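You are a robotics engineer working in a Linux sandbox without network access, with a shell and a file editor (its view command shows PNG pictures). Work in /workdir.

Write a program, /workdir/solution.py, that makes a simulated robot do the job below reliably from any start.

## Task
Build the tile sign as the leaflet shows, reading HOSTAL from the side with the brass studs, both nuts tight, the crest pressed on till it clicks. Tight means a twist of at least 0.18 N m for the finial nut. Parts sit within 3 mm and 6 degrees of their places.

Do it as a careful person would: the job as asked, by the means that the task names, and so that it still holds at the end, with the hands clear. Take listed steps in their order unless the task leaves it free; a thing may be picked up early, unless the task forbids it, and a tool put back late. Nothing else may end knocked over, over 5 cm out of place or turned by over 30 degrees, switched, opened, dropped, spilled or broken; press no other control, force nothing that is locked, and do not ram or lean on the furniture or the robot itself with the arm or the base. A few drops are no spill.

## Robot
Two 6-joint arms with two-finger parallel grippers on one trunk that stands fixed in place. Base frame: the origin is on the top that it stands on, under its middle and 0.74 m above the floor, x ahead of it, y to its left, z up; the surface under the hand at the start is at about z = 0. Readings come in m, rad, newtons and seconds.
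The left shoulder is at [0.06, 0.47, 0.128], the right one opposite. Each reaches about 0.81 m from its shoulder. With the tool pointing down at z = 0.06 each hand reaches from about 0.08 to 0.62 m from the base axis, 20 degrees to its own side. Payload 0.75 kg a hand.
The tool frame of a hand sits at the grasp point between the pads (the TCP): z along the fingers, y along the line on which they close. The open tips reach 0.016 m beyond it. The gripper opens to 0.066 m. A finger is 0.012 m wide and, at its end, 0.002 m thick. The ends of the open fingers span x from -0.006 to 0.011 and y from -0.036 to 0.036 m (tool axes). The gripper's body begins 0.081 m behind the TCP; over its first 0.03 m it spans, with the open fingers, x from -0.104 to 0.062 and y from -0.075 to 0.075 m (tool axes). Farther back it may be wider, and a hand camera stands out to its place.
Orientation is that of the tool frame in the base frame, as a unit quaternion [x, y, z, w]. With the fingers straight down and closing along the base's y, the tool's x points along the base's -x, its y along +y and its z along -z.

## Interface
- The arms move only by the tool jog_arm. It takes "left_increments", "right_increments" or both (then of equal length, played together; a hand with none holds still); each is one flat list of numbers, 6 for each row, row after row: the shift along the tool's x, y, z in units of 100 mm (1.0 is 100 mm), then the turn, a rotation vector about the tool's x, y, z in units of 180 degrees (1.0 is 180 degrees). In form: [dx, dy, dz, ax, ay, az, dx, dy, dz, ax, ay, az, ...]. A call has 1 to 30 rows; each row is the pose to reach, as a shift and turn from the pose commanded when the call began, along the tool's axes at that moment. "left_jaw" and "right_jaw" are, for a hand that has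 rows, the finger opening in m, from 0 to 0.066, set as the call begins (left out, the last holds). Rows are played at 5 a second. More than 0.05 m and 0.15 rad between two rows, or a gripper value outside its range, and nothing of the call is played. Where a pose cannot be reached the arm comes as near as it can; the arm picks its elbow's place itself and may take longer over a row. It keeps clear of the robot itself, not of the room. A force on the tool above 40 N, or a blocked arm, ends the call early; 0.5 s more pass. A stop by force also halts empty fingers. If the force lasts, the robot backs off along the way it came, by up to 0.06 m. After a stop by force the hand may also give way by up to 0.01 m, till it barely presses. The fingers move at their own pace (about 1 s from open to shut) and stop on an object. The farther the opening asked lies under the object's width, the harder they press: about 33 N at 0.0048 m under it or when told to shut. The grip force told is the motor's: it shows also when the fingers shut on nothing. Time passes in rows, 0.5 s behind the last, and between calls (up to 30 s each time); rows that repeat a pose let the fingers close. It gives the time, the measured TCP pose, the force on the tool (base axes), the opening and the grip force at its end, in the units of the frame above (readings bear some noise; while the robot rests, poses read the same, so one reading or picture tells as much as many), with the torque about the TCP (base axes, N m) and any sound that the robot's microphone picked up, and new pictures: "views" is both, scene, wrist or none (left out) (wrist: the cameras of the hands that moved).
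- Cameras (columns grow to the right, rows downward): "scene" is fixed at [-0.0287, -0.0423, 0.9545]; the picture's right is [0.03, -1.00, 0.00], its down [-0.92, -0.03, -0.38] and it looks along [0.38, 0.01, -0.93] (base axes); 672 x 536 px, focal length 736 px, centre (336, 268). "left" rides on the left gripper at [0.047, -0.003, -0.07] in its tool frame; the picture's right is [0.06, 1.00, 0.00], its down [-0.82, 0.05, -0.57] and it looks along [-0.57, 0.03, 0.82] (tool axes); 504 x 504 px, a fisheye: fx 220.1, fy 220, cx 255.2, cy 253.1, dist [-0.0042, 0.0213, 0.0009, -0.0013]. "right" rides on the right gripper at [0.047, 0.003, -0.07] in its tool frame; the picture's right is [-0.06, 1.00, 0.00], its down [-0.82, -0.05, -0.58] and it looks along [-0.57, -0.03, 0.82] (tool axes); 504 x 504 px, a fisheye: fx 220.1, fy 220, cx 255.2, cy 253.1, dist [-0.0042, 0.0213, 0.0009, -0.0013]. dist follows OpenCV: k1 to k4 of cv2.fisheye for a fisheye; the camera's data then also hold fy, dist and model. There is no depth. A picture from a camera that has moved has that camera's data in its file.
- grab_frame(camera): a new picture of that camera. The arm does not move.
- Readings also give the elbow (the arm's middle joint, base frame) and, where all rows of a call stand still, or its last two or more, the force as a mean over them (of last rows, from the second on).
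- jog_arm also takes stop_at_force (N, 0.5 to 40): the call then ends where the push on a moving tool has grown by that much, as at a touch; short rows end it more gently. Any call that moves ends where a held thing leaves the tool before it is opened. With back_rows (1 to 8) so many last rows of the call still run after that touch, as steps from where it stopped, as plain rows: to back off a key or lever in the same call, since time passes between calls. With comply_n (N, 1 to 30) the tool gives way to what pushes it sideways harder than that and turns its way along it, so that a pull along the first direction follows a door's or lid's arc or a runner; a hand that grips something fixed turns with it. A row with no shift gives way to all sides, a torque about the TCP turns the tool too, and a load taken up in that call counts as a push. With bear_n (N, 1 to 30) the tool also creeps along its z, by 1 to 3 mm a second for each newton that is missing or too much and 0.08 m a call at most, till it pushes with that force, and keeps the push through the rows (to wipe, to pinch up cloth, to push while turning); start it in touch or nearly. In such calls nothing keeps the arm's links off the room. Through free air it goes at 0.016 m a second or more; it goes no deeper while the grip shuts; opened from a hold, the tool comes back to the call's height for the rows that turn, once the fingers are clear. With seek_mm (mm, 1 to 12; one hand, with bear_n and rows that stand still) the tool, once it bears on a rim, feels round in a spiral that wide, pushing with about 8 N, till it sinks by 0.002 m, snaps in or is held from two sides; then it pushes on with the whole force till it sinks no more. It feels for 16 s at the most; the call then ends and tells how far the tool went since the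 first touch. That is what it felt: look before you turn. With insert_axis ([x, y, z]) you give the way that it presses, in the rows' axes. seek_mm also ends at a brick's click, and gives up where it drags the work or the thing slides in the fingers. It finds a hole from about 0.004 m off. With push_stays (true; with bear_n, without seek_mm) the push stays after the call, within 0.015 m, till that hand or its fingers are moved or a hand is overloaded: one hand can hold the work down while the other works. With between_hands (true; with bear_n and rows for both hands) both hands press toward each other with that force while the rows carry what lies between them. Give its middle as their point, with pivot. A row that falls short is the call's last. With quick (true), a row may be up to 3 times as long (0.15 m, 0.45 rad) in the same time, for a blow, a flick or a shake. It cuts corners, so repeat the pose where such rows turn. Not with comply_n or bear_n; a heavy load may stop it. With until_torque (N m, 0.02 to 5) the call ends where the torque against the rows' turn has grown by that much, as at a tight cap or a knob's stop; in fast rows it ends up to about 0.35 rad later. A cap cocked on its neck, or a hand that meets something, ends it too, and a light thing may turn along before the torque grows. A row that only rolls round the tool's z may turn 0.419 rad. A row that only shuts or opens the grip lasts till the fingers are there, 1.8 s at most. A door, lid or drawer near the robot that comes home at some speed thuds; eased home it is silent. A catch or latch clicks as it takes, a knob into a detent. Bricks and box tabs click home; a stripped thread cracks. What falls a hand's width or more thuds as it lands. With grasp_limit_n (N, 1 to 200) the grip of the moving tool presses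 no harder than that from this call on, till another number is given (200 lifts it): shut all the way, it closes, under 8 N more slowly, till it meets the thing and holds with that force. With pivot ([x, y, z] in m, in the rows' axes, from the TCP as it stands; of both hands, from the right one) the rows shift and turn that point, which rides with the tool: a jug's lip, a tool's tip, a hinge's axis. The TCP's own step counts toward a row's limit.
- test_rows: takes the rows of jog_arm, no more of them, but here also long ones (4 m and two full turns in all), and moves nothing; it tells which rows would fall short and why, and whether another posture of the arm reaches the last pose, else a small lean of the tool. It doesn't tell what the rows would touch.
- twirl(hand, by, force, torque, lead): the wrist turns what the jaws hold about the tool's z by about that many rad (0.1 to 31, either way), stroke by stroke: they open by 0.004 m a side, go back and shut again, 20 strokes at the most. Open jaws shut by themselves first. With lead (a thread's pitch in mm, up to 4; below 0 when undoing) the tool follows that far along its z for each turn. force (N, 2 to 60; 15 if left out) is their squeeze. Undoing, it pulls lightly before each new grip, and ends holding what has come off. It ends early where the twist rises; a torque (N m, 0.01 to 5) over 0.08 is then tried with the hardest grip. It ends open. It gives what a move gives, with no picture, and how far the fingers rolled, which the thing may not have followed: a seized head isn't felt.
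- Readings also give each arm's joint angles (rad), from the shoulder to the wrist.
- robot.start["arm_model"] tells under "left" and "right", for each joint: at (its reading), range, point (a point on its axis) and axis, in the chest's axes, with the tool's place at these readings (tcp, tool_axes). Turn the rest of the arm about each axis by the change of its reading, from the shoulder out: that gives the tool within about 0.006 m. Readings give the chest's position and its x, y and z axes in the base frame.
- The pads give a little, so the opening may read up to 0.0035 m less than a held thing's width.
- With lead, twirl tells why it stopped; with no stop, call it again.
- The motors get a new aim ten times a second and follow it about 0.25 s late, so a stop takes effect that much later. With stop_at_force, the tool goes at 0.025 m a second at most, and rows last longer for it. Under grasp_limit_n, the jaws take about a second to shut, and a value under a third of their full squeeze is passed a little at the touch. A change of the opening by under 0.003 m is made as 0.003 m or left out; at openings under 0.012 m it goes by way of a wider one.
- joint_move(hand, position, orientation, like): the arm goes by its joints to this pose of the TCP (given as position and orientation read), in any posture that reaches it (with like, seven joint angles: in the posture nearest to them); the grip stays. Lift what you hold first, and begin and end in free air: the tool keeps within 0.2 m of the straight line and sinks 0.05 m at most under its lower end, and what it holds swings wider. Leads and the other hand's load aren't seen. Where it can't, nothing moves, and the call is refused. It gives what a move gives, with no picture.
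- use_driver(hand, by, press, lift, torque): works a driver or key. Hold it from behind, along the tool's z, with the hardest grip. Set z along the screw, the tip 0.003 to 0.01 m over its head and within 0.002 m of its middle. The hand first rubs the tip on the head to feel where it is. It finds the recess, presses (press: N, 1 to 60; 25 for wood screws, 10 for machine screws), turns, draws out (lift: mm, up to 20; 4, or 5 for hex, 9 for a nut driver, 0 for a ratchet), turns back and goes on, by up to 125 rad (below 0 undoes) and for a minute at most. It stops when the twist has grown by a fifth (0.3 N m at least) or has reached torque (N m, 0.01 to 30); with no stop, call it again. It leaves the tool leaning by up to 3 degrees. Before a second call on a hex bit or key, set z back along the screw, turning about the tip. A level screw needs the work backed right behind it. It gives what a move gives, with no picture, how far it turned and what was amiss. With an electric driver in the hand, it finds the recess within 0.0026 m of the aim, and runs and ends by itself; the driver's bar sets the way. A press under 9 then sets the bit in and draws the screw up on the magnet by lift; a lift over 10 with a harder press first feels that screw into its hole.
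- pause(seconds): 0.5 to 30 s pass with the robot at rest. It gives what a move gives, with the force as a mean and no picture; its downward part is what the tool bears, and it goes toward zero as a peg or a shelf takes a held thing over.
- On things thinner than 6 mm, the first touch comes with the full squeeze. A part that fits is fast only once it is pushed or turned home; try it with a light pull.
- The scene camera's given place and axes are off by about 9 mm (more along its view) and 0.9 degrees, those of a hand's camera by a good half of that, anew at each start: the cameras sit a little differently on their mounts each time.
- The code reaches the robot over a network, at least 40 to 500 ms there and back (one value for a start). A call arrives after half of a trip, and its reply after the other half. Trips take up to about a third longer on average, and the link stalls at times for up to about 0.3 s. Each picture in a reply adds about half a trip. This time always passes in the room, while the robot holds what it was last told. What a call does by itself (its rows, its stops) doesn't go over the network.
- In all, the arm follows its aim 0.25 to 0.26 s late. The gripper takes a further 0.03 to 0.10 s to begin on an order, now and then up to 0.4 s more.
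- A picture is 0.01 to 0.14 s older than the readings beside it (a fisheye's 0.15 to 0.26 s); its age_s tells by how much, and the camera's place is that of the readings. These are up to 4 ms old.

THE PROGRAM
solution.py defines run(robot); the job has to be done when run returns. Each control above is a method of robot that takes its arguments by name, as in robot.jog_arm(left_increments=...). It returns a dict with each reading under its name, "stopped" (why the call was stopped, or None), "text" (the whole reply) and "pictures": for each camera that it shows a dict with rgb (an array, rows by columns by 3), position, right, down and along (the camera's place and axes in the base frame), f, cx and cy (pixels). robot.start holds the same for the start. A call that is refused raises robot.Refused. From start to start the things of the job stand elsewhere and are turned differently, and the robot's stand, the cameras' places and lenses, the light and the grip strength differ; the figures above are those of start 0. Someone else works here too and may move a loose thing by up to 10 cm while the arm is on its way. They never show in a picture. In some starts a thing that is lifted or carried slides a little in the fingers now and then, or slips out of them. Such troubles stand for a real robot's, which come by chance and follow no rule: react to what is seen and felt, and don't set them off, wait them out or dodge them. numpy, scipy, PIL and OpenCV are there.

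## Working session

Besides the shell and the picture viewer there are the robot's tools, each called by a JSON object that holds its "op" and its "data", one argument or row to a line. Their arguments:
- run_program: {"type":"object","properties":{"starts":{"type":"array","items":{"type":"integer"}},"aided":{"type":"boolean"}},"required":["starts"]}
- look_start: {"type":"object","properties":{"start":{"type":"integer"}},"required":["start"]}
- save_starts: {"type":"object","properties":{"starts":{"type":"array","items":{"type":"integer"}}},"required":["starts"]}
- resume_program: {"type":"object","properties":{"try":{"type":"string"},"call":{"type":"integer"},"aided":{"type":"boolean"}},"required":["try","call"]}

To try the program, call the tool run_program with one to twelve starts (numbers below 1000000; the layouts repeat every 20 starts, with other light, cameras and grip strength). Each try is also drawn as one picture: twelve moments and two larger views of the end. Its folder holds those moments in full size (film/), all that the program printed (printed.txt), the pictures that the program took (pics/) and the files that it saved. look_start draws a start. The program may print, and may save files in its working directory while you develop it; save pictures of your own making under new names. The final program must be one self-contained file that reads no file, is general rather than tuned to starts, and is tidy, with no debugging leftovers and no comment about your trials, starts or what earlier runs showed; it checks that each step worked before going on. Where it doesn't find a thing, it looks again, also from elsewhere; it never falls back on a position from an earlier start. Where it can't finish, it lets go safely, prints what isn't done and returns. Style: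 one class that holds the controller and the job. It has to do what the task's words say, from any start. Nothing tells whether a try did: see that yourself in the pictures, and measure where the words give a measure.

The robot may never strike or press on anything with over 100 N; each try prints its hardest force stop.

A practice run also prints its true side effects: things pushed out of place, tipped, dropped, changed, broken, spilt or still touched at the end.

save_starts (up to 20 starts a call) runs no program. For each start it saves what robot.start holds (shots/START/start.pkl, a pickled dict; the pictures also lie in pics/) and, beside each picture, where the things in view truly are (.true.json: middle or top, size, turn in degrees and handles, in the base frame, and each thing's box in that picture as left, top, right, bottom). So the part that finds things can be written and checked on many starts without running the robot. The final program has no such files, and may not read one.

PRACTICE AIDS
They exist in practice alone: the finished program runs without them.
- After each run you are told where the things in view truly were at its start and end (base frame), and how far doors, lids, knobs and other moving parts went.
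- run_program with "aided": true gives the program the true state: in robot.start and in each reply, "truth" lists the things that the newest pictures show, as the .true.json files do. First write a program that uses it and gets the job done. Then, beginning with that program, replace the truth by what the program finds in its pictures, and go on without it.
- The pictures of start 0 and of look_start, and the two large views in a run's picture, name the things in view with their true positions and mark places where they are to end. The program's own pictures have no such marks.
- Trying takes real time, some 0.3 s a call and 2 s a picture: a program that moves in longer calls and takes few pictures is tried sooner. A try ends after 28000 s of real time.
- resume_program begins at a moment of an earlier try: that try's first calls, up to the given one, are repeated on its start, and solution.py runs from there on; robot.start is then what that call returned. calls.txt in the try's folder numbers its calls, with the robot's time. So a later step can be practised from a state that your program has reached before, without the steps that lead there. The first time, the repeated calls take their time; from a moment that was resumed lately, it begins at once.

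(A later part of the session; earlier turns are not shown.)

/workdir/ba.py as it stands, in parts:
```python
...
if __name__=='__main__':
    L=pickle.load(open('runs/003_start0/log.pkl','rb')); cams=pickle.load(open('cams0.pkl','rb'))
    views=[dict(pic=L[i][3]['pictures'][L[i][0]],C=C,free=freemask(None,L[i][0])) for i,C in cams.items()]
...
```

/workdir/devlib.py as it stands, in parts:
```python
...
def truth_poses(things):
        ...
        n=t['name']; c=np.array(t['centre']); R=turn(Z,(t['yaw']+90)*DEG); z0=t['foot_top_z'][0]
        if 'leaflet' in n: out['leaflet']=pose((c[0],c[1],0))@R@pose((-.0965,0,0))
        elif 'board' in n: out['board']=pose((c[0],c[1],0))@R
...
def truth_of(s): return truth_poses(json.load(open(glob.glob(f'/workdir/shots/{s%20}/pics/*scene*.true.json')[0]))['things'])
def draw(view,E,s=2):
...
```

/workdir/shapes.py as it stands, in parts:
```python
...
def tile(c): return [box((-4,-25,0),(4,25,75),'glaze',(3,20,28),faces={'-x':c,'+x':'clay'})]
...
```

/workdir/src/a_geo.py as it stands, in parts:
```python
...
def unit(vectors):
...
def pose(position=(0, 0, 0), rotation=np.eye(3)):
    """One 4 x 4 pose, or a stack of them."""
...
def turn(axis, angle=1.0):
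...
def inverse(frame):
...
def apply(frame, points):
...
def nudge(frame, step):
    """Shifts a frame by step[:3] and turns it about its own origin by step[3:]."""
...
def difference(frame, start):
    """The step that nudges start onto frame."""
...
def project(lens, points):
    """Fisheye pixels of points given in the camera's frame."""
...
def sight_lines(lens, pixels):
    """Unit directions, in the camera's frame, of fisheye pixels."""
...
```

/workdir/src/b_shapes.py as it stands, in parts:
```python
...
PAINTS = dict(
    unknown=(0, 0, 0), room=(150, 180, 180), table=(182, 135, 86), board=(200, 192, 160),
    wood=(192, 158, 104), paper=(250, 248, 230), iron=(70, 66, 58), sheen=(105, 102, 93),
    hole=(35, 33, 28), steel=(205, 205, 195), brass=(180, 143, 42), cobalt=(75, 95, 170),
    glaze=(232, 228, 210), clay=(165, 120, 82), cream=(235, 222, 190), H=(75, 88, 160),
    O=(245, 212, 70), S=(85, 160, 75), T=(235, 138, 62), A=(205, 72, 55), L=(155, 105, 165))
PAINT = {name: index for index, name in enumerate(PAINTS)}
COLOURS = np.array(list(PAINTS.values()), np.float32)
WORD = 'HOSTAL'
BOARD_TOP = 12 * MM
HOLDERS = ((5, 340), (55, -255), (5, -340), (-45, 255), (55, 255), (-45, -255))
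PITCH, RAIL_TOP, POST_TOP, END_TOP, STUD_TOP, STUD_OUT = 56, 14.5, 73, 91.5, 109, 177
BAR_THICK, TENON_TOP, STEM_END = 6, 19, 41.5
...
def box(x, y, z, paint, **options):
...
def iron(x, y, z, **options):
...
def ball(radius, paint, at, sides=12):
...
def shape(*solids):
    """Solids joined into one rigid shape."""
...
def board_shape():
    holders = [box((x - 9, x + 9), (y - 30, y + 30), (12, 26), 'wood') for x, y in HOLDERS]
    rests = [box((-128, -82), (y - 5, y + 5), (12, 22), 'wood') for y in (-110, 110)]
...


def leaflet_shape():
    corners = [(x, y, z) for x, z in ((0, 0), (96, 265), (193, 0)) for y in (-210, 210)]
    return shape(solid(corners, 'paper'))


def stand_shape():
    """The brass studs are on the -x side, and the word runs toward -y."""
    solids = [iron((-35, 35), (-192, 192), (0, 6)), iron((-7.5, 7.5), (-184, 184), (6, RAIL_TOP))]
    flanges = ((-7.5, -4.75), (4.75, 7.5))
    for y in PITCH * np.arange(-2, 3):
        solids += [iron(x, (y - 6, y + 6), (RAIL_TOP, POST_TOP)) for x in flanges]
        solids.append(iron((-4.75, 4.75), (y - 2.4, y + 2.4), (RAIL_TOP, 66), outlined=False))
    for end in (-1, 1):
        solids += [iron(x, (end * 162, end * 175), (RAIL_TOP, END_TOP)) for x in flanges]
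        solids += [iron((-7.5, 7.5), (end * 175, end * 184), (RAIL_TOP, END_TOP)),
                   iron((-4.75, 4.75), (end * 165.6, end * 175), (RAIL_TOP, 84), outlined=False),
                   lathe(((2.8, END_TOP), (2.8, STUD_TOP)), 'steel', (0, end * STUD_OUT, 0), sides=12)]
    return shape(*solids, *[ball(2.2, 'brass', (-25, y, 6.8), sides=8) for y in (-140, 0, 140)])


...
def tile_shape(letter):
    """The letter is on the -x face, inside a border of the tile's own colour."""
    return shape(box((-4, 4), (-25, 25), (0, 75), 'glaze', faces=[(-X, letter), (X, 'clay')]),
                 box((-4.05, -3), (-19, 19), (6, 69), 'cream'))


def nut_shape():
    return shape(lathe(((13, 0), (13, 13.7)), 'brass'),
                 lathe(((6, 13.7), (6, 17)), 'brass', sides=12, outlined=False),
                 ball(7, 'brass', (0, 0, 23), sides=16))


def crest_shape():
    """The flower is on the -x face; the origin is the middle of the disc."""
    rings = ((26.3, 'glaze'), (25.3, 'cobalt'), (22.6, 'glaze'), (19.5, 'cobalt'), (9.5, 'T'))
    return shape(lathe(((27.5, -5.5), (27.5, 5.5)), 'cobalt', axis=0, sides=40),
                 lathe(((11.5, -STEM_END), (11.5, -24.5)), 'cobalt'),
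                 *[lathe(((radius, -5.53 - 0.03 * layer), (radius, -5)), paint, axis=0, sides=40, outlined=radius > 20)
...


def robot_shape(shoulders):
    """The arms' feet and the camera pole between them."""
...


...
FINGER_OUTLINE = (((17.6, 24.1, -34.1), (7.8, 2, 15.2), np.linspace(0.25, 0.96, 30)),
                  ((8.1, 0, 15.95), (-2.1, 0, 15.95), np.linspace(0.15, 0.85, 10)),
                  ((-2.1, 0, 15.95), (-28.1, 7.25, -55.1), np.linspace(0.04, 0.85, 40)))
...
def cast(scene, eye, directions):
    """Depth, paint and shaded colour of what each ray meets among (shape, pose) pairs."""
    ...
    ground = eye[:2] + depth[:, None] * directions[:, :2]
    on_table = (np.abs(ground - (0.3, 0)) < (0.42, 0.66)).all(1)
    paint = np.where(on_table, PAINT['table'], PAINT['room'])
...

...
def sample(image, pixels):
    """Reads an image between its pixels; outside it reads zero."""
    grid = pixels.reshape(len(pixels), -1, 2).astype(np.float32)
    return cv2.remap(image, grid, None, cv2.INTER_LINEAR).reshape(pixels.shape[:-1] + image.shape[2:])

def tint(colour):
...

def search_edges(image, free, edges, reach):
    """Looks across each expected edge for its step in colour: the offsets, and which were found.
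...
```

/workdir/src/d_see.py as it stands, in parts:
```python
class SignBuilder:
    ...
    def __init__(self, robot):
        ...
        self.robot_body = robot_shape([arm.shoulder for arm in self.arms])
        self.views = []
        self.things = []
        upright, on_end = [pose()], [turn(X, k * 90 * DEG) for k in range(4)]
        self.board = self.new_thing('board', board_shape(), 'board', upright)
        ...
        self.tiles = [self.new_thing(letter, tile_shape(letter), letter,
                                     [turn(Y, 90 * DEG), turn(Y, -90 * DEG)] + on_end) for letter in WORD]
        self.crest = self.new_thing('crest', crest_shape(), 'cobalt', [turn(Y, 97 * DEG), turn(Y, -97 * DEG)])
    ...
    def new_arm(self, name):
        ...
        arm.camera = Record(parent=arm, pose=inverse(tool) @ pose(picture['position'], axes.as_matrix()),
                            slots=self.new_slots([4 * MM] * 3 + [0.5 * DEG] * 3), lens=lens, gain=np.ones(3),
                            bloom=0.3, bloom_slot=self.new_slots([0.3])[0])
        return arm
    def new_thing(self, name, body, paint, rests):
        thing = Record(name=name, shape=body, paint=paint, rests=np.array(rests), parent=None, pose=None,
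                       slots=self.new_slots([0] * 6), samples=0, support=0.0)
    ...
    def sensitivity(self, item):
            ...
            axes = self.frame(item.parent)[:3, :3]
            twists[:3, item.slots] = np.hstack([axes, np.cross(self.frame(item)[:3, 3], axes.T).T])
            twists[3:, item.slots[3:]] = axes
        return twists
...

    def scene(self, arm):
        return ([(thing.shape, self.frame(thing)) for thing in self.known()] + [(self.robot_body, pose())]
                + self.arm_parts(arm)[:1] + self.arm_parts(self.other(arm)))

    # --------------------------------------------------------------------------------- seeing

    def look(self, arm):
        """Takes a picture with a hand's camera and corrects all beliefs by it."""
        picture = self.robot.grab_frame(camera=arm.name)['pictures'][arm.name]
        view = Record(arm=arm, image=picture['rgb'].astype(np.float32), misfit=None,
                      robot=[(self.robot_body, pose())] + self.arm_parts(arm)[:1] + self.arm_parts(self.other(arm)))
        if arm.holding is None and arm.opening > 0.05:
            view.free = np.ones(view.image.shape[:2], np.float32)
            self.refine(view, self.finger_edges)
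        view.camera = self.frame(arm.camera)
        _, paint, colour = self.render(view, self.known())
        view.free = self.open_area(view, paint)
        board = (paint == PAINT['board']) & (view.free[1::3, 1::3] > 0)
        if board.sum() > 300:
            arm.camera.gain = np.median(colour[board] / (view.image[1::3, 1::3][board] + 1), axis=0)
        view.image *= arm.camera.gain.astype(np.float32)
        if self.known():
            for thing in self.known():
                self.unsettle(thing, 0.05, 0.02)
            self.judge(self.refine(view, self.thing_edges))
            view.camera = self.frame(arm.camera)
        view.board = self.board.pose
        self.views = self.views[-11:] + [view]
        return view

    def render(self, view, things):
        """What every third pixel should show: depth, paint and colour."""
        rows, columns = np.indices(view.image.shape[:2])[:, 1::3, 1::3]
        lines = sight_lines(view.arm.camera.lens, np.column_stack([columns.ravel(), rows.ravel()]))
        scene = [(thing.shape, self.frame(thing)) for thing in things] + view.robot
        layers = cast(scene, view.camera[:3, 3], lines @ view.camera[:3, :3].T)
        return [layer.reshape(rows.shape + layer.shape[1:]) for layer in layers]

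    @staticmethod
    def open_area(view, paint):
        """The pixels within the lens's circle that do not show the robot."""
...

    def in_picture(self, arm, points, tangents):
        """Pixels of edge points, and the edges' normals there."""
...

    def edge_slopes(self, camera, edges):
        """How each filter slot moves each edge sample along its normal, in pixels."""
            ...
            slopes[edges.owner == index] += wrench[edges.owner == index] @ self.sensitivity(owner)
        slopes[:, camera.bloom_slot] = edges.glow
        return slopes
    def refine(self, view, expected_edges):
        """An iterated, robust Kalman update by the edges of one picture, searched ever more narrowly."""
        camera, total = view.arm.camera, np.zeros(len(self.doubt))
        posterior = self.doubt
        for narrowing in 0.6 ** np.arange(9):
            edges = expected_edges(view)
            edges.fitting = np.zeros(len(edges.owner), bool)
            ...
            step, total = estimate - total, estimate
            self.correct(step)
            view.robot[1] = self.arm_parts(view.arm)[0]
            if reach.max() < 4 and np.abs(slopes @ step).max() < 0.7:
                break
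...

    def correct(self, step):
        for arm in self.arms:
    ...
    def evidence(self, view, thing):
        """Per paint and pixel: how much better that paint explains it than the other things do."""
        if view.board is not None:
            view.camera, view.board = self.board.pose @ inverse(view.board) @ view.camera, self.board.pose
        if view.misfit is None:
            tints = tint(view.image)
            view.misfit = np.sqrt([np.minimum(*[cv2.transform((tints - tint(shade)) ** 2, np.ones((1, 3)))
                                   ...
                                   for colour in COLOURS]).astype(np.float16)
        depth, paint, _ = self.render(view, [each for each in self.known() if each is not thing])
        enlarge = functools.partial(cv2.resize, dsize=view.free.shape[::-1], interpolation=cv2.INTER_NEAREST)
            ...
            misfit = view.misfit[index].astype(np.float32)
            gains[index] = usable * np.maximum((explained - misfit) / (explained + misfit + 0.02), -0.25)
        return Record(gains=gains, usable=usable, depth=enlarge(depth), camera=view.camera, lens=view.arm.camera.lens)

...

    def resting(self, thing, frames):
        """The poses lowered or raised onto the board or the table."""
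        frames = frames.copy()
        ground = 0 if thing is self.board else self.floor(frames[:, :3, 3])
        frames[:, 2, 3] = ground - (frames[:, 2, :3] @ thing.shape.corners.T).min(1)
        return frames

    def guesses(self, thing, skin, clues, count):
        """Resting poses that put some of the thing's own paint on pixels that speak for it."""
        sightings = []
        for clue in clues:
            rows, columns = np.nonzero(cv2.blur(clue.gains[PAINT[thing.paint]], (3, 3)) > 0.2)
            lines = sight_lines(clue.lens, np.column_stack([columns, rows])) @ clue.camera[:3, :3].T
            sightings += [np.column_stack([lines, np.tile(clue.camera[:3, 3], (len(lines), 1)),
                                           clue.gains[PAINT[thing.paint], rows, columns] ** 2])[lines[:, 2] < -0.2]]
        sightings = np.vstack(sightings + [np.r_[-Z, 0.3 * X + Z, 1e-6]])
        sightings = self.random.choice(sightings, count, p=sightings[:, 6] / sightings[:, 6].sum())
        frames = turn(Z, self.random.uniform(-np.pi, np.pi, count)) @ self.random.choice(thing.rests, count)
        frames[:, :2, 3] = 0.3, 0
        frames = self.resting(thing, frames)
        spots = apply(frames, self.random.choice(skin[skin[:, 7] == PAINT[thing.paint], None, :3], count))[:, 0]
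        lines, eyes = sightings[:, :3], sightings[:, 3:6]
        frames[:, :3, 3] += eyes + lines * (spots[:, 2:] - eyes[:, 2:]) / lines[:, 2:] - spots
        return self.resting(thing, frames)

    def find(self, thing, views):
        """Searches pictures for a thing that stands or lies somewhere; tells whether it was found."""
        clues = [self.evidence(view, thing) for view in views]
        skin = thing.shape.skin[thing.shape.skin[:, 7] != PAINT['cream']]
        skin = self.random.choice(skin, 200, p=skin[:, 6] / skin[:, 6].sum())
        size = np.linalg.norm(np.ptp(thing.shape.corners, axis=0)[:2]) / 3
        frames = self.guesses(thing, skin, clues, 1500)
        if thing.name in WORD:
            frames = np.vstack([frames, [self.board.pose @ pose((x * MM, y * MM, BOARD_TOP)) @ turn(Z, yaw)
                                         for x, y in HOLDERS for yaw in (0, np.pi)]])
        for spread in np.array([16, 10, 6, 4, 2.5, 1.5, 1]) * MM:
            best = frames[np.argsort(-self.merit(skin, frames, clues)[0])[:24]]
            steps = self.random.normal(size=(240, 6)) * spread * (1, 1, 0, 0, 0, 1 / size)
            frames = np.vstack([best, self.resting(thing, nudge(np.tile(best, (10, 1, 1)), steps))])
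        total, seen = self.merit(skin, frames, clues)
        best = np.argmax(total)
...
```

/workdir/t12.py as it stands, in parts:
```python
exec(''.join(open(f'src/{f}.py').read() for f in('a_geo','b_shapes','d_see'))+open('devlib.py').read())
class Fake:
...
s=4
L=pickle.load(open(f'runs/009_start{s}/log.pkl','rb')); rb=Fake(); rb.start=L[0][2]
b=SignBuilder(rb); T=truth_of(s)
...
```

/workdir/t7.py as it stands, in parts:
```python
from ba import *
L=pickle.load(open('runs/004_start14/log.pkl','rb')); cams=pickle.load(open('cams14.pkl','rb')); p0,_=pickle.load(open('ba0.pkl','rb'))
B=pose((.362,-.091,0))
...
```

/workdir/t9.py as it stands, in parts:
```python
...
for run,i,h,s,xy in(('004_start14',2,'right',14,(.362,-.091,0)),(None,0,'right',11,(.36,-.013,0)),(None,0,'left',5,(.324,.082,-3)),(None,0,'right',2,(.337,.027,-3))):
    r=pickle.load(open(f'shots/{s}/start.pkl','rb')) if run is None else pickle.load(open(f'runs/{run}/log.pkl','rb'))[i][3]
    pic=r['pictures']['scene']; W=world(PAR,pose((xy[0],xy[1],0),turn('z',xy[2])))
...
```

View /workdir/v/b.jpg

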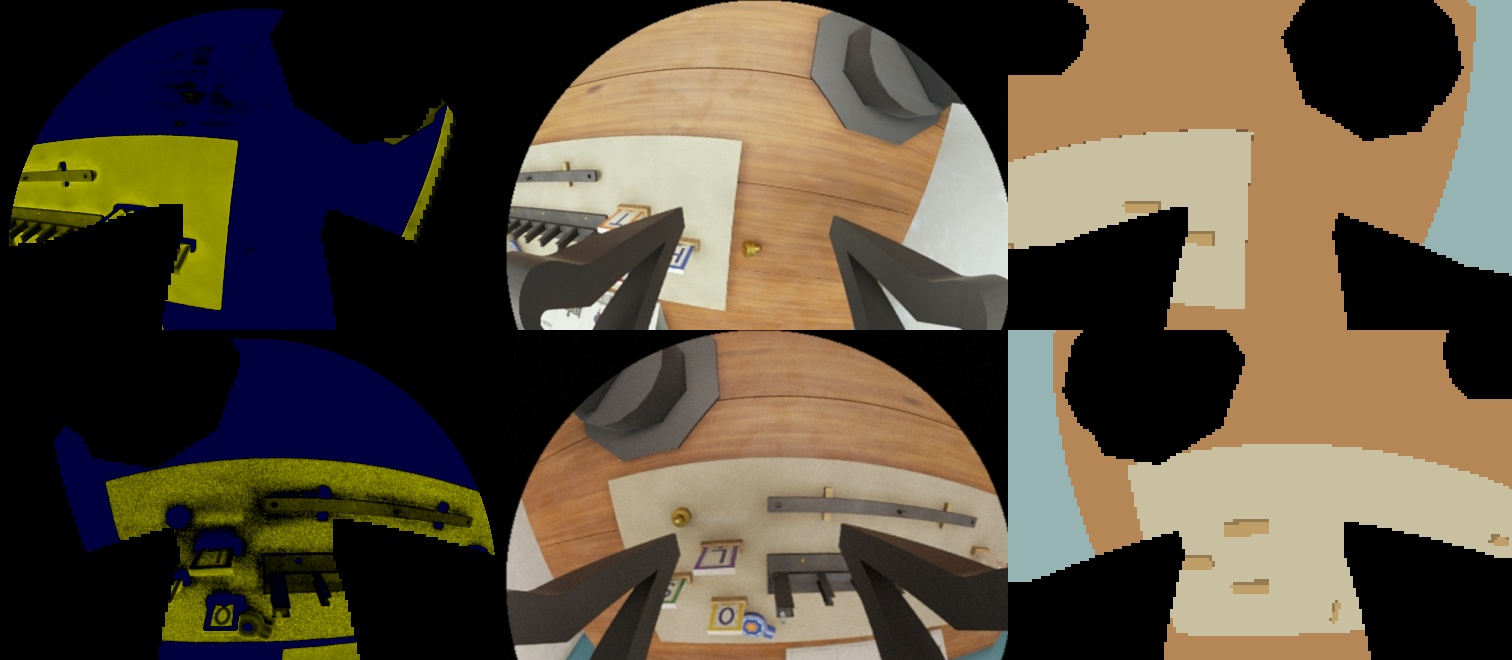

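```bash
cd /workdir && python - <<'EOF'
s=open('src/b_shapes.py').read()
s=s.replace("((0, 0), (96, 265), (193, 0))","((-96, 0), (0, 265), (96, 0))")
open('src/b_shapes.py','w').write(s)
s=open('devlib.py').read()
s=s.replace("@R@pose((-.0965,0,0))","@R")
open('devlib.py','w').write(s)

s=open('src/d_see.py').read()
s=s.replace("upright, on_end = [pose()], [turn(X, k * 90 * DEG) for k in range(4)]","upright, on_edge = [pose()], [turn(X, angle * DEG) for angle in (0, 90, -90)]")
s=s.replace("+ on_end)","+ on_edge)")
s=s.replace("        self.views = []\n","        self.spare_slots = self.new_slots([0] * 7)\n        self.views = []\n")
s=s.replace('''                            slots=self.new_slots([4 * MM] * 3 + [0.5 * DEG] * 3), lens=lens, gain=np.ones(3),
                            bloom=0.3, bloom_slot=self.new_slots([0.3])[0])''','''                            slots=self.new_slots([4 * MM] * 3 + [0.5 * DEG] * 3 + [0.3]),
                            lens=lens, gain=np.ones(3), bloom=0.4)''')
s=s.replace("twists[:3, item.slots] = np.hstack","twists[:3, item.slots[:6]] = np.hstack").replace("twists[3:, item.slots[3:]] = axes","twists[3:, item.slots[3:6]] = axes")
s=s.replace("rests=np.array(rests), parent=None","rests=rests, parent=None")
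s=s.replace('''    def scene(self, arm):
        return ([(thing.shape, self.frame(thing)) for thing in self.known()] + [(self.robot_body, pose())]
                + self.arm_parts(arm)[:1] + self.arm_parts(self.other(arm)))
''','''    def scene(self, view, without=None):
        """All that a view may show, as (shape, pose) pairs."""
        return [(thing.shape, self.frame(thing)) for thing in self.known() if thing is not without] + view.robot
''')
a=s.index("    def look(self"); b=s.index("    @staticmethod\n    def open_area")
s=s[:a]+'''    def look(self, arm):
        """Takes a picture with a hand's camera and corrects all beliefs by it."""
        picture, camera = self.robot.grab_frame(camera=arm.name)['pictures'][arm.name], arm.camera
        view = Record(arm=arm, camera=camera, image=picture['rgb'].astype(np.float32), misfit=None)
        if arm.holding is None and arm.opening > 0.05:
            view.free = np.ones(view.image.shape[:2], np.float32)
            self.refine(view, lambda: self.finger_edges(arm))
        view.robot = [(self.robot_body, pose())] + self.arm_parts(arm)[:1] + self.arm_parts(self.other(arm))
        _, paint, colour = self.render(view)
        view.free = self.open_area(view, paint)
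        board = (paint == PAINT['board']) & (view.free[1::3, 1::3] > 0)
        if board.sum() > 300:
            camera.gain = np.median(colour[board] / (view.image[1::3, 1::3][board] + 1), axis=0)
        view.image *= camera.gain.astype(np.float32)
        anchor = None
        if self.board.pose is not None:
            for thing in self.known():
                self.unsettle(thing, 0.05, 0.02)
            self.judge(self.refine(view, lambda: self.thing_edges(view, self.known())))
            anchor = self.board
        view.camera = Record(parent=anchor, pose=inverse(self.frame(anchor)) @ self.frame(camera),
                             slots=self.spare_slots, lens=camera.lens, bloom=camera.bloom)
        self.views = self.views[-11:] + [view]
        return view

    def render(self, view, without=None):
        """What every third pixel should show: depth, paint and colour."""
        rows, columns = np.indices(view.image.shape[:2])[:, 1::3, 1::3]
        lines = sight_lines(view.camera.lens, np.column_stack([columns.ravel(), rows.ravel()]))
        eye = self.frame(view.camera)
        layers = cast(self.scene(view, without), eye[:3, 3], lines @ eye[:3, :3].T)
        return [layer.reshape(rows.shape + layer.shape[1:]) for layer in layers]

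'''+s[b:]
a=s.index("    def in_picture"); b=s.index("    def edge_slopes")
s=s[:a]+'''    def in_picture(self, camera, points, tangents):
        """Pixels of edge points, and the edges' normals there."""
        to_camera = inverse(self.frame(camera))
        pixels = project(camera.lens, apply(to_camera, points))
        along = unit(project(camera.lens, apply(to_camera, points + 1e-4 * tangents)) - pixels)
        return pixels, along[:, ::-1] * (-1, 1)

    def finger_edges(self, arm):
        """The open fingers' outline, which tells how the camera sits on the hand."""
        points, tangents = [], []
        for side, (start, end, shares) in itertools.product((-1, 1), FINGER_OUTLINE):
            start, end = (np.array([start, end]) * MM + Y * arm.opening / 2) * (1, side, 1)
            points.append(start + shares[:, None] * (end - start))
            tangents.append(np.tile(side * unit(end - start), (len(shares), 1)))
        tool = self.frame(arm)
        points = apply(tool, np.vstack(points))
        pixels, normals = self.in_picture(arm.camera, points, np.vstack(tangents) @ tool[:3, :3].T)
        return Record(owners=[arm], owner=np.zeros(len(points), int), points=points, pixels=pixels,
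                      normals=normals, steps=np.tile((70.0, 60, 50), (len(points), 1)), hues=np.zeros(3), glow=0)

    def thing_edges(self, view, things):
        """Samples of the things' edges that should show, each with its expected step in colour."""
        camera, scene = self.frame(view.camera), self.scene(view)
        eye = camera[:3, 3]
        edges = np.vstack([thing.shape.edges @ frame[:3, :3].T + np.outer((1, 0, 0, 0), frame[:3, 3])
                           for thing, frame in zip(things, map(self.frame, things))])
        owner = np.repeat(np.arange(len(things)), [len(thing.shape.edges) for thing in things])
        facing = np.einsum('nkc,nc->nk', edges[:, 2:], eye - edges[:, 0]) > 0
        sharp = (edges[:, 2] * edges[:, 3]).sum(1) < 0.6
        kept = np.flatnonzero((facing[:, 0] != facing[:, 1]) | (facing[:, 0] & sharp))
        pixels, normals = self.in_picture(view.camera, edges[kept, 0], edges[kept, 1])
        shown = sample(view.free, pixels) > 0.99
        lines = edges[kept[shown], 0] - eye
        shown[shown] = cast(scene, eye, unit(lines))[0] > np.linalg.norm(lines, axis=1) - 0.4 * MM
        kept, pixels, normals = kept[shown], pixels[shown], normals[shown]
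        cells = np.column_stack([pixels // 2.5, np.arctan2(*normals.T) % np.pi // 0.8, owner[kept]])
        apart = np.unique(cells, axis=0, return_index=True)[1]
        kept, pixels, normals = kept[apart], pixels[apart], normals[apart]
        beside = pixels + np.array([-1.6, -0.35, 0.35, 1.6])[:, None, None] * normals
        _, paint, colour = cast(scene, eye, sight_lines(view.camera.lens, beside.reshape(-1, 2)) @ camera[:3, :3].T)
        colour = colour.reshape(4, -1, 3)
        outer, step, other = np.linalg.norm(np.diff(colour, axis=0), axis=2)
        clean = (step > 22) & (outer + other < 0.5 * step) & (paint.reshape(4, -1) != PAINT['unknown']).all(0)
        behind, ahead = colour[1:3, clean]
        return Record(owners=things, owner=owner[kept[clean]], points=edges[kept[clean], 0], pixels=pixels[clean],
                      normals=normals[clean], steps=ahead - behind, hues=unit(ahead + behind),
                      glow=(behind - ahead).sum(1) / (behind + ahead).sum(1))

'''+s[b:]
s=s.replace("slopes[:, camera.bloom_slot] = edges.glow","slopes[:, camera.slots[6]] = edges.glow")
s=s.replace("camera, total = view.arm.camera, np.zeros","camera, total = view.camera, np.zeros").replace("edges = expected_edges(view)","edges = expected_edges()")
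s=s.replace('''            self.correct(step)
            view.robot[1] = self.arm_parts(view.arm)[0]
''','''            self.correct(step, camera)
''')
a=s.index("    def correct("); b=s.index("    @staticmethod\n    def judge")
s=s[:a]+'''    def correct(self, step, camera):
        for arm in self.arms:
            arm.offset = arm.offset + step[arm.slots]
        cameras = {id(each): each for each in (camera, self.arms[0].camera, self.arms[1].camera)}.values()
        for each in cameras:
            each.bloom += step[each.slots[6]]
        for item in [*self.known(), *cameras]:
            item.pose = nudge(item.pose, step[item.slots[:6]])

'''+s[b:]
s=s.replace('''        if view.board is not None:
            view.camera, view.board = self.board.pose @ inverse(view.board) @ view.camera, self.board.pose
''','')
s=s.replace("self.render(view, [each for each in self.known() if each is not thing])","self.render(view, without=thing)")
s=s.replace("return Record(gains=gains, usable=usable, depth=enlarge(depth), camera=view.camera, lens=view.arm.camera.lens)","return Record(gains=gains, usable=usable, depth=enlarge(depth), view=view,\n                      camera=self.frame(view.camera), lens=view.camera.lens)")
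a=s.index("    def resting(")
s=s[:a]+'''    def resting(self, thing, frames):
        """The poses lowered or raised onto the board or the table, the bar's onto its rests."""
        frames = frames.copy()
        ground = self.floor(frames[:, :3, 3]) * (thing is not self.board)
        if thing is self.bar:
            ground += 10 * MM * (np.abs(apply(inverse(self.board.pose), frames[:, :3, 3])[:, 0] + 0.105) < 0.025)
        frames[:, 2, 3] = ground - (frames[:, 2, :3] @ thing.shape.corners.T).min(1)
        return frames

    def search(self, thing, rest, clues):
        """The pose, among those that rest in a given way, that the pictures' colours favour."""
        skin = thing.shape.skin
        skin = skin[(skin[:, 7] != PAINT['cream']) & (skin[:, 3:6] @ rest[2, :3] > -0.5)]
        skin = self.random.choice(skin, 250, p=skin[:, 6] / skin[:, 6].sum())
        paint = PAINT[thing.paint] if (skin[:, 7] == PAINT[thing.paint]).any() else PAINT['clay']
        sightings = [np.r_[-Z, 0.3 * X + Z, 1e-6]]
        for clue in clues:
            rows, columns = np.nonzero(cv2.blur(clue.gains[paint], (3, 3)) > 0.2)
            lines = sight_lines(clue.lens, np.column_stack([columns, rows])) @ clue.camera[:3, :3].T
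            sightings.append(np.column_stack([lines, np.tile(clue.camera[:3, 3], (len(lines), 1)),
                                              clue.gains[paint, rows, columns] ** 3 * (lines[:, 2] < -0.2)]))
        sightings = np.vstack(sightings)
        chances = np.maximum(sightings[:, 6], 0)
        lines, eyes = np.split(self.random.choice(sightings[:, :6], 800, p=chances / chances.sum()), 2, axis=1)
        swing = 0.3 if thing is self.board or thing is self.leaflet else np.pi
        frames = self.resting(thing, pose(0.3 * X) @ turn(Z, self.random.uniform(-swing, swing, len(lines))) @ rest)
        spots = apply(frames, self.random.choice(skin[skin[:, 7] == paint, None, :3], len(lines)))[:, 0]
        frames[:, :3, 3] += eyes + lines * (spots[:, 2:] - eyes[:, 2:]) / lines[:, 2:] - spots
        frames = self.resting(thing, frames)
        size = np.linalg.norm(np.ptp(apply(rest, thing.shape.corners), axis=0)[:2]) / 3
        for spread in np.geomspace(0.005 + size / 5, MM, 9):
            best = frames[np.argsort(-self.merit(skin, frames, clues)[0])[:12]]
            steps = self.random.normal(size=(120, 6)) * spread * (1, 1, 0, 0, 0, 1 / size)
            frames = np.vstack([best, self.resting(thing, nudge(np.tile(best, (10, 1, 1)), steps))])
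        return frames[np.argmax(self.merit(skin, frames, clues)[0])]

    def colour_match(self, thing, frame, clues):
        """How well the pictures show the thing's telling colours at a pose, from about -0.25 to 1."""
        skin = thing.shape.skin
        skin = skin[np.isin(skin[:, 7], (PAINT[thing.paint], PAINT['clay']))]
        total, seen = self.merit(skin, frame[None], clues)
        return total[0] / (seen[0] + 0.1 * len(skin))

    def try_pose(self, thing, frame, views):
        """Fits the thing's edges in kept views, from a pose on; gives the samples that fit, and all."""
        size = np.linalg.norm(np.ptp(thing.shape.corners, axis=0)) / 3
        self.put(thing, self.board, frame, (4, 4, 1), np.array([0.3, 0.3, 1]) * 4 * MM / size / DEG)
        fitting = []
        for view in views * 2:
            kept = view.camera.pose
            self.doubt[self.spare_slots] = self.doubt[:, self.spare_slots] = 0
            self.doubt[self.spare_slots[:6], self.spare_slots[:6]] = np.repeat((0.7 * MM, 0.1 * DEG), 3) ** 2
            self.unsettle(thing, (1, 1, 0.2), 0.3 * MM / size / DEG)
            fitting.append(self.refine(view, lambda: self.thing_edges(view, [thing])).fitting)
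            view.camera.pose = kept
        fitting = np.concatenate(fitting[len(views):])
        return fitting.sum(), len(fitting)

    def find(self, thing, views):
        """Searches pictures for a thing that stands or lies somewhere; tells whether it was found.

        Colours propose poses, and the one whose edges fit best is taken.
        """
        thing.pose = None
        clues = [self.evidence(view, thing) for view in views]
        middle = pose(thing.shape.skin[:, :3].mean(0))
        holders = [self.board.pose @ pose((x * MM, y * MM, BOARD_TOP)) @ turn(Z, yaw)
                   for x, y in HOLDERS for yaw in (0, np.pi) if thing.name in WORD]
        proposals = [frame for frame in holders if self.colour_match(thing, frame, clues) > 0.2]
        for rest in [] if proposals else thing.rests:
            frame = self.search(thing, rest, clues)
            centre = pose((frame @ middle)[:3, 3])
            proposals += [frame, centre @ turn(Z, np.pi) @ inverse(centre) @ frame]
        results = []
        for frame in proposals:
            if self.colour_match(thing, frame, clues) > 0.05:
                shown = [self.merit(thing.shape.skin, frame[None], [clue])[1][0] for clue in clues]
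                fitting, samples = self.try_pose(thing, frame, [views[k] for k in np.argsort(shown)[::-1][:4]])
                match = self.colour_match(thing, self.frame(thing), clues)
                if match > 0.1 and fitting > 0.35 * samples + 5:
                    results.append(((fitting - 0.3 * samples) * match ** 0.5, self.frame(thing)))
                self.note(thing.name, frame[:3, 3], frame[2, :3], fitting, samples, round(match, 2))
        thing.pose = None
        if results:
            size = np.linalg.norm(np.ptp(thing.shape.corners, axis=0)) / 3
            frame = max(results, key=lambda result: result[0])[1]
            self.put(thing, self.board, frame, (2, 2, 1), np.array([0.5, 0.5, 1]) * 2 * MM / size / DEG)
        return bool(results)

    def note(self, *words):
        pass

'''
open('src/d_see.py','w').write(s)
s=open('src/b_shapes.py').read()
s=s.replace('''    grid = pixels.reshape(len(pixels), -1, 2).astype(np.float32)
''','''    grid = pixels.reshape(len(pixels), -1, 2).astype(np.float32)
''')
open('src/b_shapes.py','w').write(s)
EOF
cat > t10.py <<'EOF'
exec(''.join(open(f'src/{f}.py').read() for f in('a_geo','b_shapes','d_see'))+open('devlib.py').read())
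class Fake:
    def grab_frame(self,camera): return self.r
class Dev(SignBuilder):
    def judge(self,E): self.E=E; SignBuilder.judge(E)
    def note(self,*w):
        if len(sys.argv)==2: print('     ',*w)
for s in map(int,sys.argv[1:]):
    L=pickle.load(open(f'runs/009_start{s}/log.pkl','rb')); rb=Fake(); rb.start=L[0][2]
    b=Dev(rb); T=truth_of(s); t=time.time()
    def see(i):
        k,h,r=L[i]; rb.r=r; b.take_readings(r); return b.look(b.arms[h=='right'])
    see(1);see(2); F=b.search(b.board,pose(),[b.evidence(v,b.board) for v in b.views]); print(difference(F,T['board']))
    b.put(b.board,None,F,(30,30,.3),(.1,.1,5)); b.views=[]
    print(s,[(see(i),int(b.board.support*100))[1] for i in range(1,11)],difference(b.board.pose,T['board'])[:3])
    for th in b.things[1:]:
        ok=b.find(th,b.views)
        if ok:
            F=T['board']@th.pose
            d=min((difference(F,T[n]) for n in T if n[-3:]==th.name[-3:]),key=lambda d:np.linalg.norm(d[:3]))
            print(th.name,(d[:3]*1000).round().astype(int),(d[3:]/DEG).round().astype(int),end='; ')
        else: print(th.name,'NO',end='; ')
    print(round(time.time()-t))
    ims=[]
    for i in range(1,11):
        v=see(i); ims.append(draw(v,b.E)[:600])
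    cv2.imwrite('v/a.jpg',np.vstack([np.hstack([ims[0],ims[3]]),np.hstack([ims[4],ims[9]])]))
    out=[]
    for th in (b.nuts[1],b.crest,b.tiles[0],b.tiles[1],b.tiles[3],b.bar):
        dup=Record(**vars(th)); b.things.append(dup); ok=b.find(dup,b.views); b.things.pop()
        if ok: out.append(th.name)
    print('  false:',out)
EOF
python t10.py 13 | sed 's/np.float64//g'
```

```text
[-0.003 -0.008  0.     0.     0.    -0.04 ]
13 [74, 81, 76, 60, 75, 66, 77, 66, 66, 75] [ 0.004 -0.    -0.   ]
      leaflet [0.624 0.039 0.   ] [0. 0. 1.] 205 328 0.42
      leaflet [0.623 0.034 0.   ] [0. 0. 1.] 291 420 0.45
leaflet [-7 -5  1] [  5   0 176];       stand [0.369 0.031 0.012] [0. 0. 1.] 2335 2600 0.26
      stand [0.371 0.035 0.012] [0. 0. 1.] 2568 2830 0.26
stand [0 0 2] [0 0 0];       bar [ 0.419 -0.695  0.   ] [0. 0. 1.] 15 275 0.02
bar NO;       H [ 0.484 -0.105  0.016] [-1.  0.  0.] 74 287 0.06
      H [0.366 0.371 0.012] [0. 0. 1.] 315 350 0.16
H [ 3  1 -1] [ 0 -1 -1];       O [ 0.419 -0.226  0.012] [-0.001  0.001  1.   ] 326 360 0.32
O [ 1  0 -2] [ 0 -1  2];       S [ 0.369 -0.311  0.012] [0. 0. 1.] 357 387 0.19
S [-2 -2 -2] [-1  0  0];       T [ 0.567 -0.104  0.004] [-1.  0.  0.] 10 40 -0.13
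      T [ 0.578 -0.177  0.004] [-1.  0.  0.] 13 53 -0.1
      T [0.316 0.285 0.012] [0. 0. 1.] 355 397 0.21
      T [ 0.731 -0.196  0.025] [0. 1. 0.] 17 79 0.05
T [ 2  0 -2] [0 0 0];       A [0.417 0.284 0.012] [0. 0. 1.] 339 371 0.13
A [ 4 -1 -2] [ 0 -1  0];       L [ 0.319 -0.227  0.012] [0. 0. 1.] 308 342 0.16
L [-1  0 -2] [0 0 0];       crest [ 0.49  -0.092  0.021] [-0.993  0.    -0.122] 234 299 0.09
      crest [ 0.501 -0.102  0.021] [ 0.993  0.    -0.122] 83 292 0.07
crest NO;       first nut [0.411 0.446 0.012] [0. 0. 1.] 79 113 0.42
      first nut [0.412 0.446 0.012] [0. 0. 1.] 75 112 0.42
      first nut [0.404 0.438 0.03 ] [-0.899  0.    -0.438] 71 102 0.38
      first nut [0.422 0.458 0.03 ] [-0.899  0.    -0.438] 41 128 0.38
first nut [ 3 -1  0] [   5    1 -127];       second nut [0.174 0.017 0.   ] [0. 0. 1.] 88 157 0.27
      second nut [0.174 0.017 0.   ] [0. 0. 1.] 90 163 0.28
      second nut [0.173 0.008 0.018] [-0.899  0.    -0.438] 68 155 0.24
      second nut [0.18  0.033 0.018] [-0.899  0.    -0.438] 53 163 0.18
second nut [ 18  -3 -17] [  85 -103   62]; 21
      crest [ 0.489 -0.092  0.021] [-0.993  0.    -0.122] 267 324 0.1
      crest [ 0.504 -0.101  0.021] [ 0.993  0.    -0.122] 92 279 0.08
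      H [ 0.48  -0.084  0.016] [-1.  0.  0.] 93 290 0.08
  false: ['crest']
```

```bash
cd /workdir && python - <<'EOF'
s=open('src/b_shapes.py').read()
s=s.replace("< (0.42, 0.66))","< (0.42, 0.6))")
s=s.replace('''def search_edges''','''def misfits(image):
    """For each paint, how far each pixel's colour lies from it, glare on glossy paints allowed for."""
    tints, layers = tint(image), []
    for name, colour in zip(PAINTS, COLOURS):
        shades = [0.9 * colour + glare * (190 - 0.9 * colour) for glare in ((0, 0.15) if name in MATT else (0, 0.25, 0.5))]
        layers.append(np.min([cv2.transform((tints - tint(shade)) ** 2, np.ones((1, 3))) for shade in shades], axis=0))
    return np.sqrt(layers).astype(np.float16)


def search_edges''')
s=s.replace("PAINT = {","MATT = ('table', 'board', 'wood', 'clay')\nPAINT = {")
open('src/b_shapes.py','w').write(s)
s=open('src/d_see.py').read()
a=s.index("            tints = tint(view.image)"); b=s.index("        depth, paint, _ = self.render(view, without")
s=s[:a]+"            view.misfit = misfits(view.image)\n"+s[b:]
s=s.replace("np.maximum((explained - misfit) / (explained + misfit + 0.02), -0.25)","np.clip(2 * (explained - misfit) / (explained + misfit + 0.02), -0.5, 1)")
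s=s.replace("proposals += [frame, centre @ turn(Z, np.pi) @ inverse(centre) @ frame]","""twins = 8 if thing.paint == 'brass' and rest[2, 2] < 0 else 2
            proposals += list(centre @ turn(Z, np.arange(twins) * 2 * np.pi / twins) @ inverse(centre) @ frame)""")
s=s.replace("clues) > 0.2]","clues) > 0.3]").replace("clues) > 0.05:","clues) > 0.1:").replace("if match > 0.1 and","if match > 0.2 and").replace("from about -0.25 to 1","from -0.5 to 1")
open('src/d_see.py','w').write(s)
EOF
cat > ba2.py <<'EOF'
# plane-offset bundle adjustment on top of the filter; feed(b,view,edges,session)
from scipy.spatial import cKDTree
import scipy.sparse as sp, scipy.sparse.linalg as spl
class BA:
    def __init__(s): s.col={}; s.rows=[]; s.prior={}; s.count={}
    def idx(s,key,sig):
        if key not in s.col: s.col[key]=len(s.col); s.prior[key]=sig
        return s.col[key]
    def feed(s,b,view,sess,vid,epoch={}):
        E=b.thing_edges(view,b.known())
        if len(E.owner)<30: return
        off,found=search_edges(view.image,view.free,E,np.full(len(E.owner),3.))
        C=b.frame(view.camera); local=apply(inverse(C),E.points)
        pull=((project(view.camera.lens,local+1e-6*C[:3,None,:3])-E.pixels)*E.normals).sum(-1).T/1e-6
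        cam=[s.idx((sess,vid,'c',j),.01 if j<3 else .03) for j in range(6)]; bl=s.idx((sess,view.arm.name,'bloom'),1.)
        for k,th in enumerate(E.owners):
            F=b.frame(th); kind='tile' if th.name in WORD else th.name[-5:].strip() if 'nut' not in th.name else 'nut'
            sh=th.shape
            if not hasattr(sh,'tree'):
                sh.tree=cKDTree(sh.edges[:,0]); sh.sid=np.repeat(np.arange(len(sh.solids)),[len(x.edges)*x.outlined for x in sh.solids])
            I=np.flatnonzero((E.owner==k)&found)
            if not len(I) or th.support<.45: continue
            rest=th.parent is not None and not hasattr(th.parent,'shoulder') or th is b.board
            fixed=kind in('stand','tile','board','bar') and th.parent in(None,b.board) and abs(F[2,2])>.99
            ep=epoch.get(th.name,0)
            tc=[s.idx((sess,th.name,ep,j),[.01,.01,1e-5 if fixed else .005,1e-5 if fixed and kind!='tile' else .02,1e-5 if fixed and kind!='tile' else .02,.05][j]) for j in range(6)]
            dz=0
            if fixed: dz=F[2,3]-{'board':0,'bar':.022}.get(kind,.012)
            tilt=np.cross(Z,F[:3,2]) if fixed and kind!='tile' else np.zeros(3)
            J=sh.tree.query(apply(inverse(F),E.points[I]))[1]
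            for i,j in zip(I,J):
                p,t,n1,n2=sh.edges[j]; so=sh.solids[sh.sid[j]]; M=np.linalg.pinv(np.array([n1,n2]),rcond=.3); g=pull[i]
                c=cam+tc+[bl]; arm=np.cross(E.points[i]-F[:3,3],g)
                v=list(-g)+list(-np.cross(E.points[i]-C[:3,3],g))+list(g)+list(arm)+[E.glow[i]]
                for n,m in zip((n1,n2),M.T):
                    a=np.argmax(abs(n)); roundish=len(so.planes)>8
                    cap=abs(n[a])>.9999 and (not roundish or (so.corners@n>p@n-1e-6).sum()>6)
                    if cap:
                        sym=a==1 or (a==0 and kind in('stand','bar'))
                        x=p[a]*1000; sg=np.sign(n[a])
                        if sym and x<0: x,sg=-x,-sg
                        key=('P',kind,'xyz'[a],round(x,1),int(sg))
                    else: key=('P',kind,'r',round(float((p-so.centre)@n)*1000),round(so.radius*1000))
                    c.append(s.idx(key,.002)); v.append(g@F[:3,:3]@m); s.count[key]=s.count.get(key,0)+1
                s.rows.append((c,v,off[i]+dz*g[2]+tilt@arm))
    def solve(s):
        r=np.array([x[2] for x in s.rows]); A=sp.csr_matrix((np.concatenate([x[1] for x in s.rows]),(np.repeat(np.arange(len(r)),[len(x[0]) for x in s.rows]),np.concatenate([x[0] for x in s.rows]))),shape=(len(r),len(s.col)))
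        W0=sp.diags([1/s.prior[k]**2 for k in s.col]); w=np.ones(len(r))
        for c in (2,1,.7,.5,.5,.5):
            H=(A.T@sp.diags(w)@A+W0).toarray(); x=np.linalg.solve(H,A.T@(w*r)); e=r-A@x; w=1/(1+(e/c)**2)**2
        sd=np.sqrt(np.diag(np.linalg.inv(H))); print('n',len(r),'median',np.median(abs(e)),'bloom',np.round([x[i] for k,i in s.col.items() if k[-1]=='bloom'],2))
        last=None
        for k in sorted(k for k in s.col if k[0]=='P'):
            i=s.col[k]
            if s.count[k]>25 and sd[i]<.0006:
                if k[1:3]!=last: print('\n',*k[1:3],end=': '); last=k[1:3]
                print(f"{k[3]}{'+' if k[4]>0 else '-'}>{k[3]+(k[4] if k[2]!='r' else 1)*x[i]*1000:.2f}",end='  ')
        print()
EOF
cat > t11.py <<'EOF'
exec(''.join(open(f'src/{f}.py').read() for f in('a_geo','b_shapes','d_see'))+open('devlib.py').read()+open('ba2.py').read())
class Fake:
    def grab_frame(self,camera): return self.r
ba=BA()
for s,f in [(s,f'runs/009_start{s}/log.pkl') for s in (4,6,11,13,15,19)]+[(0,'runs/003_start0/log.pkl'),(14,'runs/004_start14/log.pkl')]:
    L=pickle.load(open(f,'rb')); rb=Fake()
    if s in(0,14):
        L=[(0,0,pickle.load(open(f'shots/{s}/start.pkl','rb')))]+[(0,h,r) for i,(h,p,R,r) in enumerate(L) if h in r.get('pictures',{}) and not(s==14 and 2<=i<=13)]
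    rb.start=L[0][2]; b=SignBuilder(rb); T=truth_of(s)
    def see(i):
        k,h,r=L[i]; rb.r=r; b.take_readings(r); return b.look(b.arms[h=='right'])
    b.put(b.board,None,T['board'],(1,1,.3),(.1,.1,.5)); see(1); see(2)
    for th in b.things[1:]:
        if th.name in T: b.put(th,b.board,b.board.pose@inverse(T['board'])@T[th.name],(2,2,.5),(.3,.3,1.) if 'nut' not in th.name else 4)
    for i in range(1,len(L)): see(i)
    for i in range(1,len(L)):
        v=see(i); v.camera.parent=None; v.camera.pose=b.frame(v.arm.camera)
        ba.feed(b,v,s,i)
ba.solve()
EOF
python t11.py
```

```text
n 113354 median 0.13687400907718228 bloom [ 0.22  0.23  0.04  0.13  0.06  0.18  0.27  0.21  0.3   0.1   0.02  0.22 -0.12 -0.06  0.25  0.26]

 aflet r: 45+>46.46  
 aflet y: 210.0+>210.16  
 bar r: 4+>3.83  
 bar x: 2.5+>2.30  10.0+>9.89  
 bar y: 5.0+>5.00  190.0+>189.76  
 bar z: 0.0->-0.78  6.0->5.52  6.0+>5.22  19.0+>19.02  
 board y: 105.0->104.97  115.0+>114.94  225.0->225.31  285.0+>284.59  310.0->310.22  370.0+>369.43  420.0+>419.67  
 board z: 0.0->-0.83  12.0->11.86  12.0+>11.36  22.0+>21.01  26.0+>24.70  
 crest r: 11+>10.72  23+>22.18  25+>24.05  26+>25.43  27+>25.53  
 crest x: -5.6->-5.90  -5.5->-5.05  5.5+>5.47  
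 crest z: -41.5->-41.41  -24.5+>-25.79  
 nut r: 7+>7.29  13+>13.03  
 nut z: 0.0->0.53  13.7+>12.62  
 stand r: 2+>3.26  3+>2.71  
 stand x: 4.8->5.48  7.5+>7.26  35.0+>34.68  
 stand y: 6.0+>5.90  50.0->50.14  62.0+>61.88  106.0->106.19  118.0+>117.91  162.0->162.23  175.0->175.15  175.0+>176.00  184.0+>183.64  192.0+>191.65  
 stand z: 0.0->0.53  6.0->7.62  6.0+>6.58  14.5->15.24  14.5+>14.95  73.0+>72.95  91.5->91.43  91.5+>91.09  109.0+>108.83  
 tile y: 19.0+>17.89  25.0+>24.30  
 tile z: 69.0+>67.30  75.0+>73.86  
```

```bash
cd /workdir && python - <<'EOF'
s=open('src/b_shapes.py').read()
s=s.replace("56, 14.5, 73, 91.5, 109, 177","56, 15, 73, 91.5, 109, 177")
s=s.replace("iron((-35, 35), (-192, 192), (0, 6)), iron((-7.5, 7.5), (-184, 184), (6, RAIL_TOP))","iron((-34.8, 34.8), (-191.8, 191.8), (0, 6.8)), iron((-7.4, 7.4), (-183.8, 183.8), (6.8, RAIL_TOP))")
s=s.replace("((-7.5, -4.75), (4.75, 7.5))","((-7.4, -5.3), (5.3, 7.4))").replace("(-4.75, 4.75)","(-5.3, 5.3)").replace("iron((-7.5, 7.5), (end * 175, end * 184)","iron((-7.4, 7.4), (end * 175, end * 183.8)")
s=s.replace("ball(2.2, 'brass', (-25, y, 6.8), sides=8)","ball(3, 'brass', (-25, y, 6.8), sides=8)")
s=s.replace("(12, 26), 'wood'","(12, 25.3), 'wood'").replace("(x - 9, x + 9), (y - 30, y + 30)","(x - 8.7, x + 8.7), (y - 29.6, y + 29.6)")
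s=s.replace("""    return shape(box((-4, 4), (-25, 25), (0, 75), 'glaze', faces=[(-X, letter), (X, 'clay')]),
                 box((-4.05, -3), (-19, 19), (6, 69), 'cream'))""","""    return shape(box((-4, 4), (-24.9, 24.9), (0, 75), 'glaze', faces=[(X, 'clay')]),
                 box((-4.03, -3), (-24.3, 24.3), (0.7, 74.3), letter),
                 box((-4.06, -3), (-18, 18), (7, 68), 'cream'))""")
s=s.replace("((13, 0), (13, 13.7))","((13, 0), (13, 13))").replace("((6, 13.7), (6, 17))","((6, 13), (6, 17))").replace("ball(7, 'brass'","ball(7.2, 'brass'")
s=s.replace("((26.3, 'glaze'), (25.3, 'cobalt'), (22.6, 'glaze'), (19.5, 'cobalt'), (9.5, 'T'))","((25.3, 'glaze'), (24.3, 'cobalt'), (21.8, 'glaze'), (19, 'cobalt'), (9.3, 'T'))")
s=s.replace("((27.5, -5.5), (27.5, 5.5))","((26.2, -5.5), (26.2, 5.5))").replace("((11.5, -STEM_END), (11.5, -24.5))","((11.2, -STEM_END), (11.2, -23.5))")
open('src/b_shapes.py','w').write(s)
EOF
python t11.py; python t10.py 4 6 11 13 15 19 | sed 's/np.float64//g'
```

```text
n 108484 median 0.1335265580688137 bloom [ 0.16  0.18 -0.03  0.05  0.01  0.12  0.21  0.15  0.23  0.04 -0.05  0.14 -0.18 -0.14  0.18  0.19]

 aflet r: 45+>46.39  
 aflet y: 210.0+>210.15  
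 bar r: 4+>3.80  
 bar x: 2.5+>2.30  10.0+>9.88  
 bar y: 5.0+>4.98  190.0+>189.77  
 bar z: 0.0->-0.53  6.0->5.68  6.0+>5.32  19.0+>19.06  
 board y: 105.0->105.02  115.0+>114.91  225.4->225.34  284.6+>284.62  310.4->310.28  369.6+>369.49  420.0+>419.80  
 board z: 0.0->-0.49  12.0->11.97  12.0+>11.46  22.0+>21.11  25.3+>24.78  
 crest r: 11+>11.00  22+>21.95  24+>23.98  25+>25.35  26+>25.59  
 crest x: -5.6->-5.93  -5.5->-4.87  5.5+>5.70  
 crest z: -41.5->-41.40  -23.5+>-24.20  
 nut r: 7+>7.04  13+>13.02  
 nut z: 0.0->0.67  13.0+>12.33  
 stand r: 3+>3.61  3+>2.74  
 stand x: 5.3->5.02  7.4+>7.25  34.8+>34.64  
 stand y: 6.0+>5.86  50.0->50.16  62.0+>61.83  106.0->106.21  118.0+>117.88  162.0->162.26  175.0->175.35  183.8+>183.59  191.8+>191.61  
 stand z: 0.0->0.71  6.8->7.79  6.8+>6.69  15.0->15.41  15.0+>15.04  73.0+>72.94  91.5->91.59  91.5+>91.14  109.0+>108.77  
 tile y: 18.0+>17.90  24.3+>24.20  24.9+>24.66  
 tile z: 68.0+>67.45  74.3+>73.91  75.0+>74.28  
[-0.05   0.016  0.     0.     0.     0.189]
4 [10, 28, 19, 19, 27, 42, 23, 18, 18, 12] [-0.081  0.016  0.   ]
leaflet NO; stand NO; bar NO; H [-136 -640    4] [-72 -67 -69]; O NO; S NO; T NO; A NO; L NO; crest [ 65 -22 -17] [ 0  5 -3]; first nut [71 -8 -4] [  7   1 116]; second nut NO; 32
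  false: ['T']
[-0.04  -0.041  0.     0.     0.     0.126]
6 [12, 82, 14, 11, 9, 8, 19, 16, 45, 73] [-0.028  0.01  -0.   ]
leaflet NO; stand NO; bar [111   6  -8] [  2   0 180]; H NO; O NO; S NO; T NO; A NO; L NO; crest [ 59 -20  -8] [ 1 -3 -6]; first nut NO; second nut NO; 34
  false: ['second nut']
[-0.051 -0.02   0.     0.     0.     0.093]
11 [35, 34, 27, 24, 17, 29, 25, 16, 25, 21] [-0.087 -0.004  0.   ]
leaflet NO; stand NO; bar NO; H NO; O NO; S NO; T NO; A NO; L NO; crest [79 -5 -5] [3 4 2]; first nut [97 -1  4] [  3  -3 -38]; second nut NO; 33
  false: []
[-0.055 -0.01   0.     0.     0.     0.172]
13 [10, 83, 6, 9, 11, 8, 7, 7, 28, 24] [-0.063  0.014 -0.   ]
leaflet NO; stand NO; bar [155  -2  -7] [  1  -1 165]; H NO; O NO; S NO; T NO; A NO; L NO; crest [ 37 -35   0] [-1  2  2]; first nut NO; second nut NO; 34
  false: []
[-0.012 -0.036  0.     0.     0.     0.159]
15 [27, 20, 13, 9, 22, 15, 6, 11, 6, 8] [ 0.026 -0.082  0.   ]
leaflet NO; stand NO; bar NO; H NO; O NO; S NO; T NO; A NO; L NO; crest NO; first nut NO; second nut NO; 30
  false: []
[-0.049 -0.008  0.     0.     0.     0.068]
19 [82, 83, 81, 72, 63, 82, 72, 71, 66, 75] [-0.001 -0.001  0.   ]
leaflet [-1 -3 -1] [ 0  2 -4]; stand [0 0 1] [0 0 0]; bar [-1  0  0] [  -1    0 -180]; H [ 0  1 -1] [0 0 0]; O [-1  0  0] [0 0 0]; S [0 0 0] [0 0 0]; T [ 1  1 -1] [0 0 0]; A [ 2 -1 -1] [ 0 -1  0]; L [ 0 -1  0] [0 0 1]; crest [ 0 -1  0] [0 0 0]; first nut [0 0 0] [-2 -1 67]; second nut [0 0 0] [   2    2 -176]; 15
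  false: []
```

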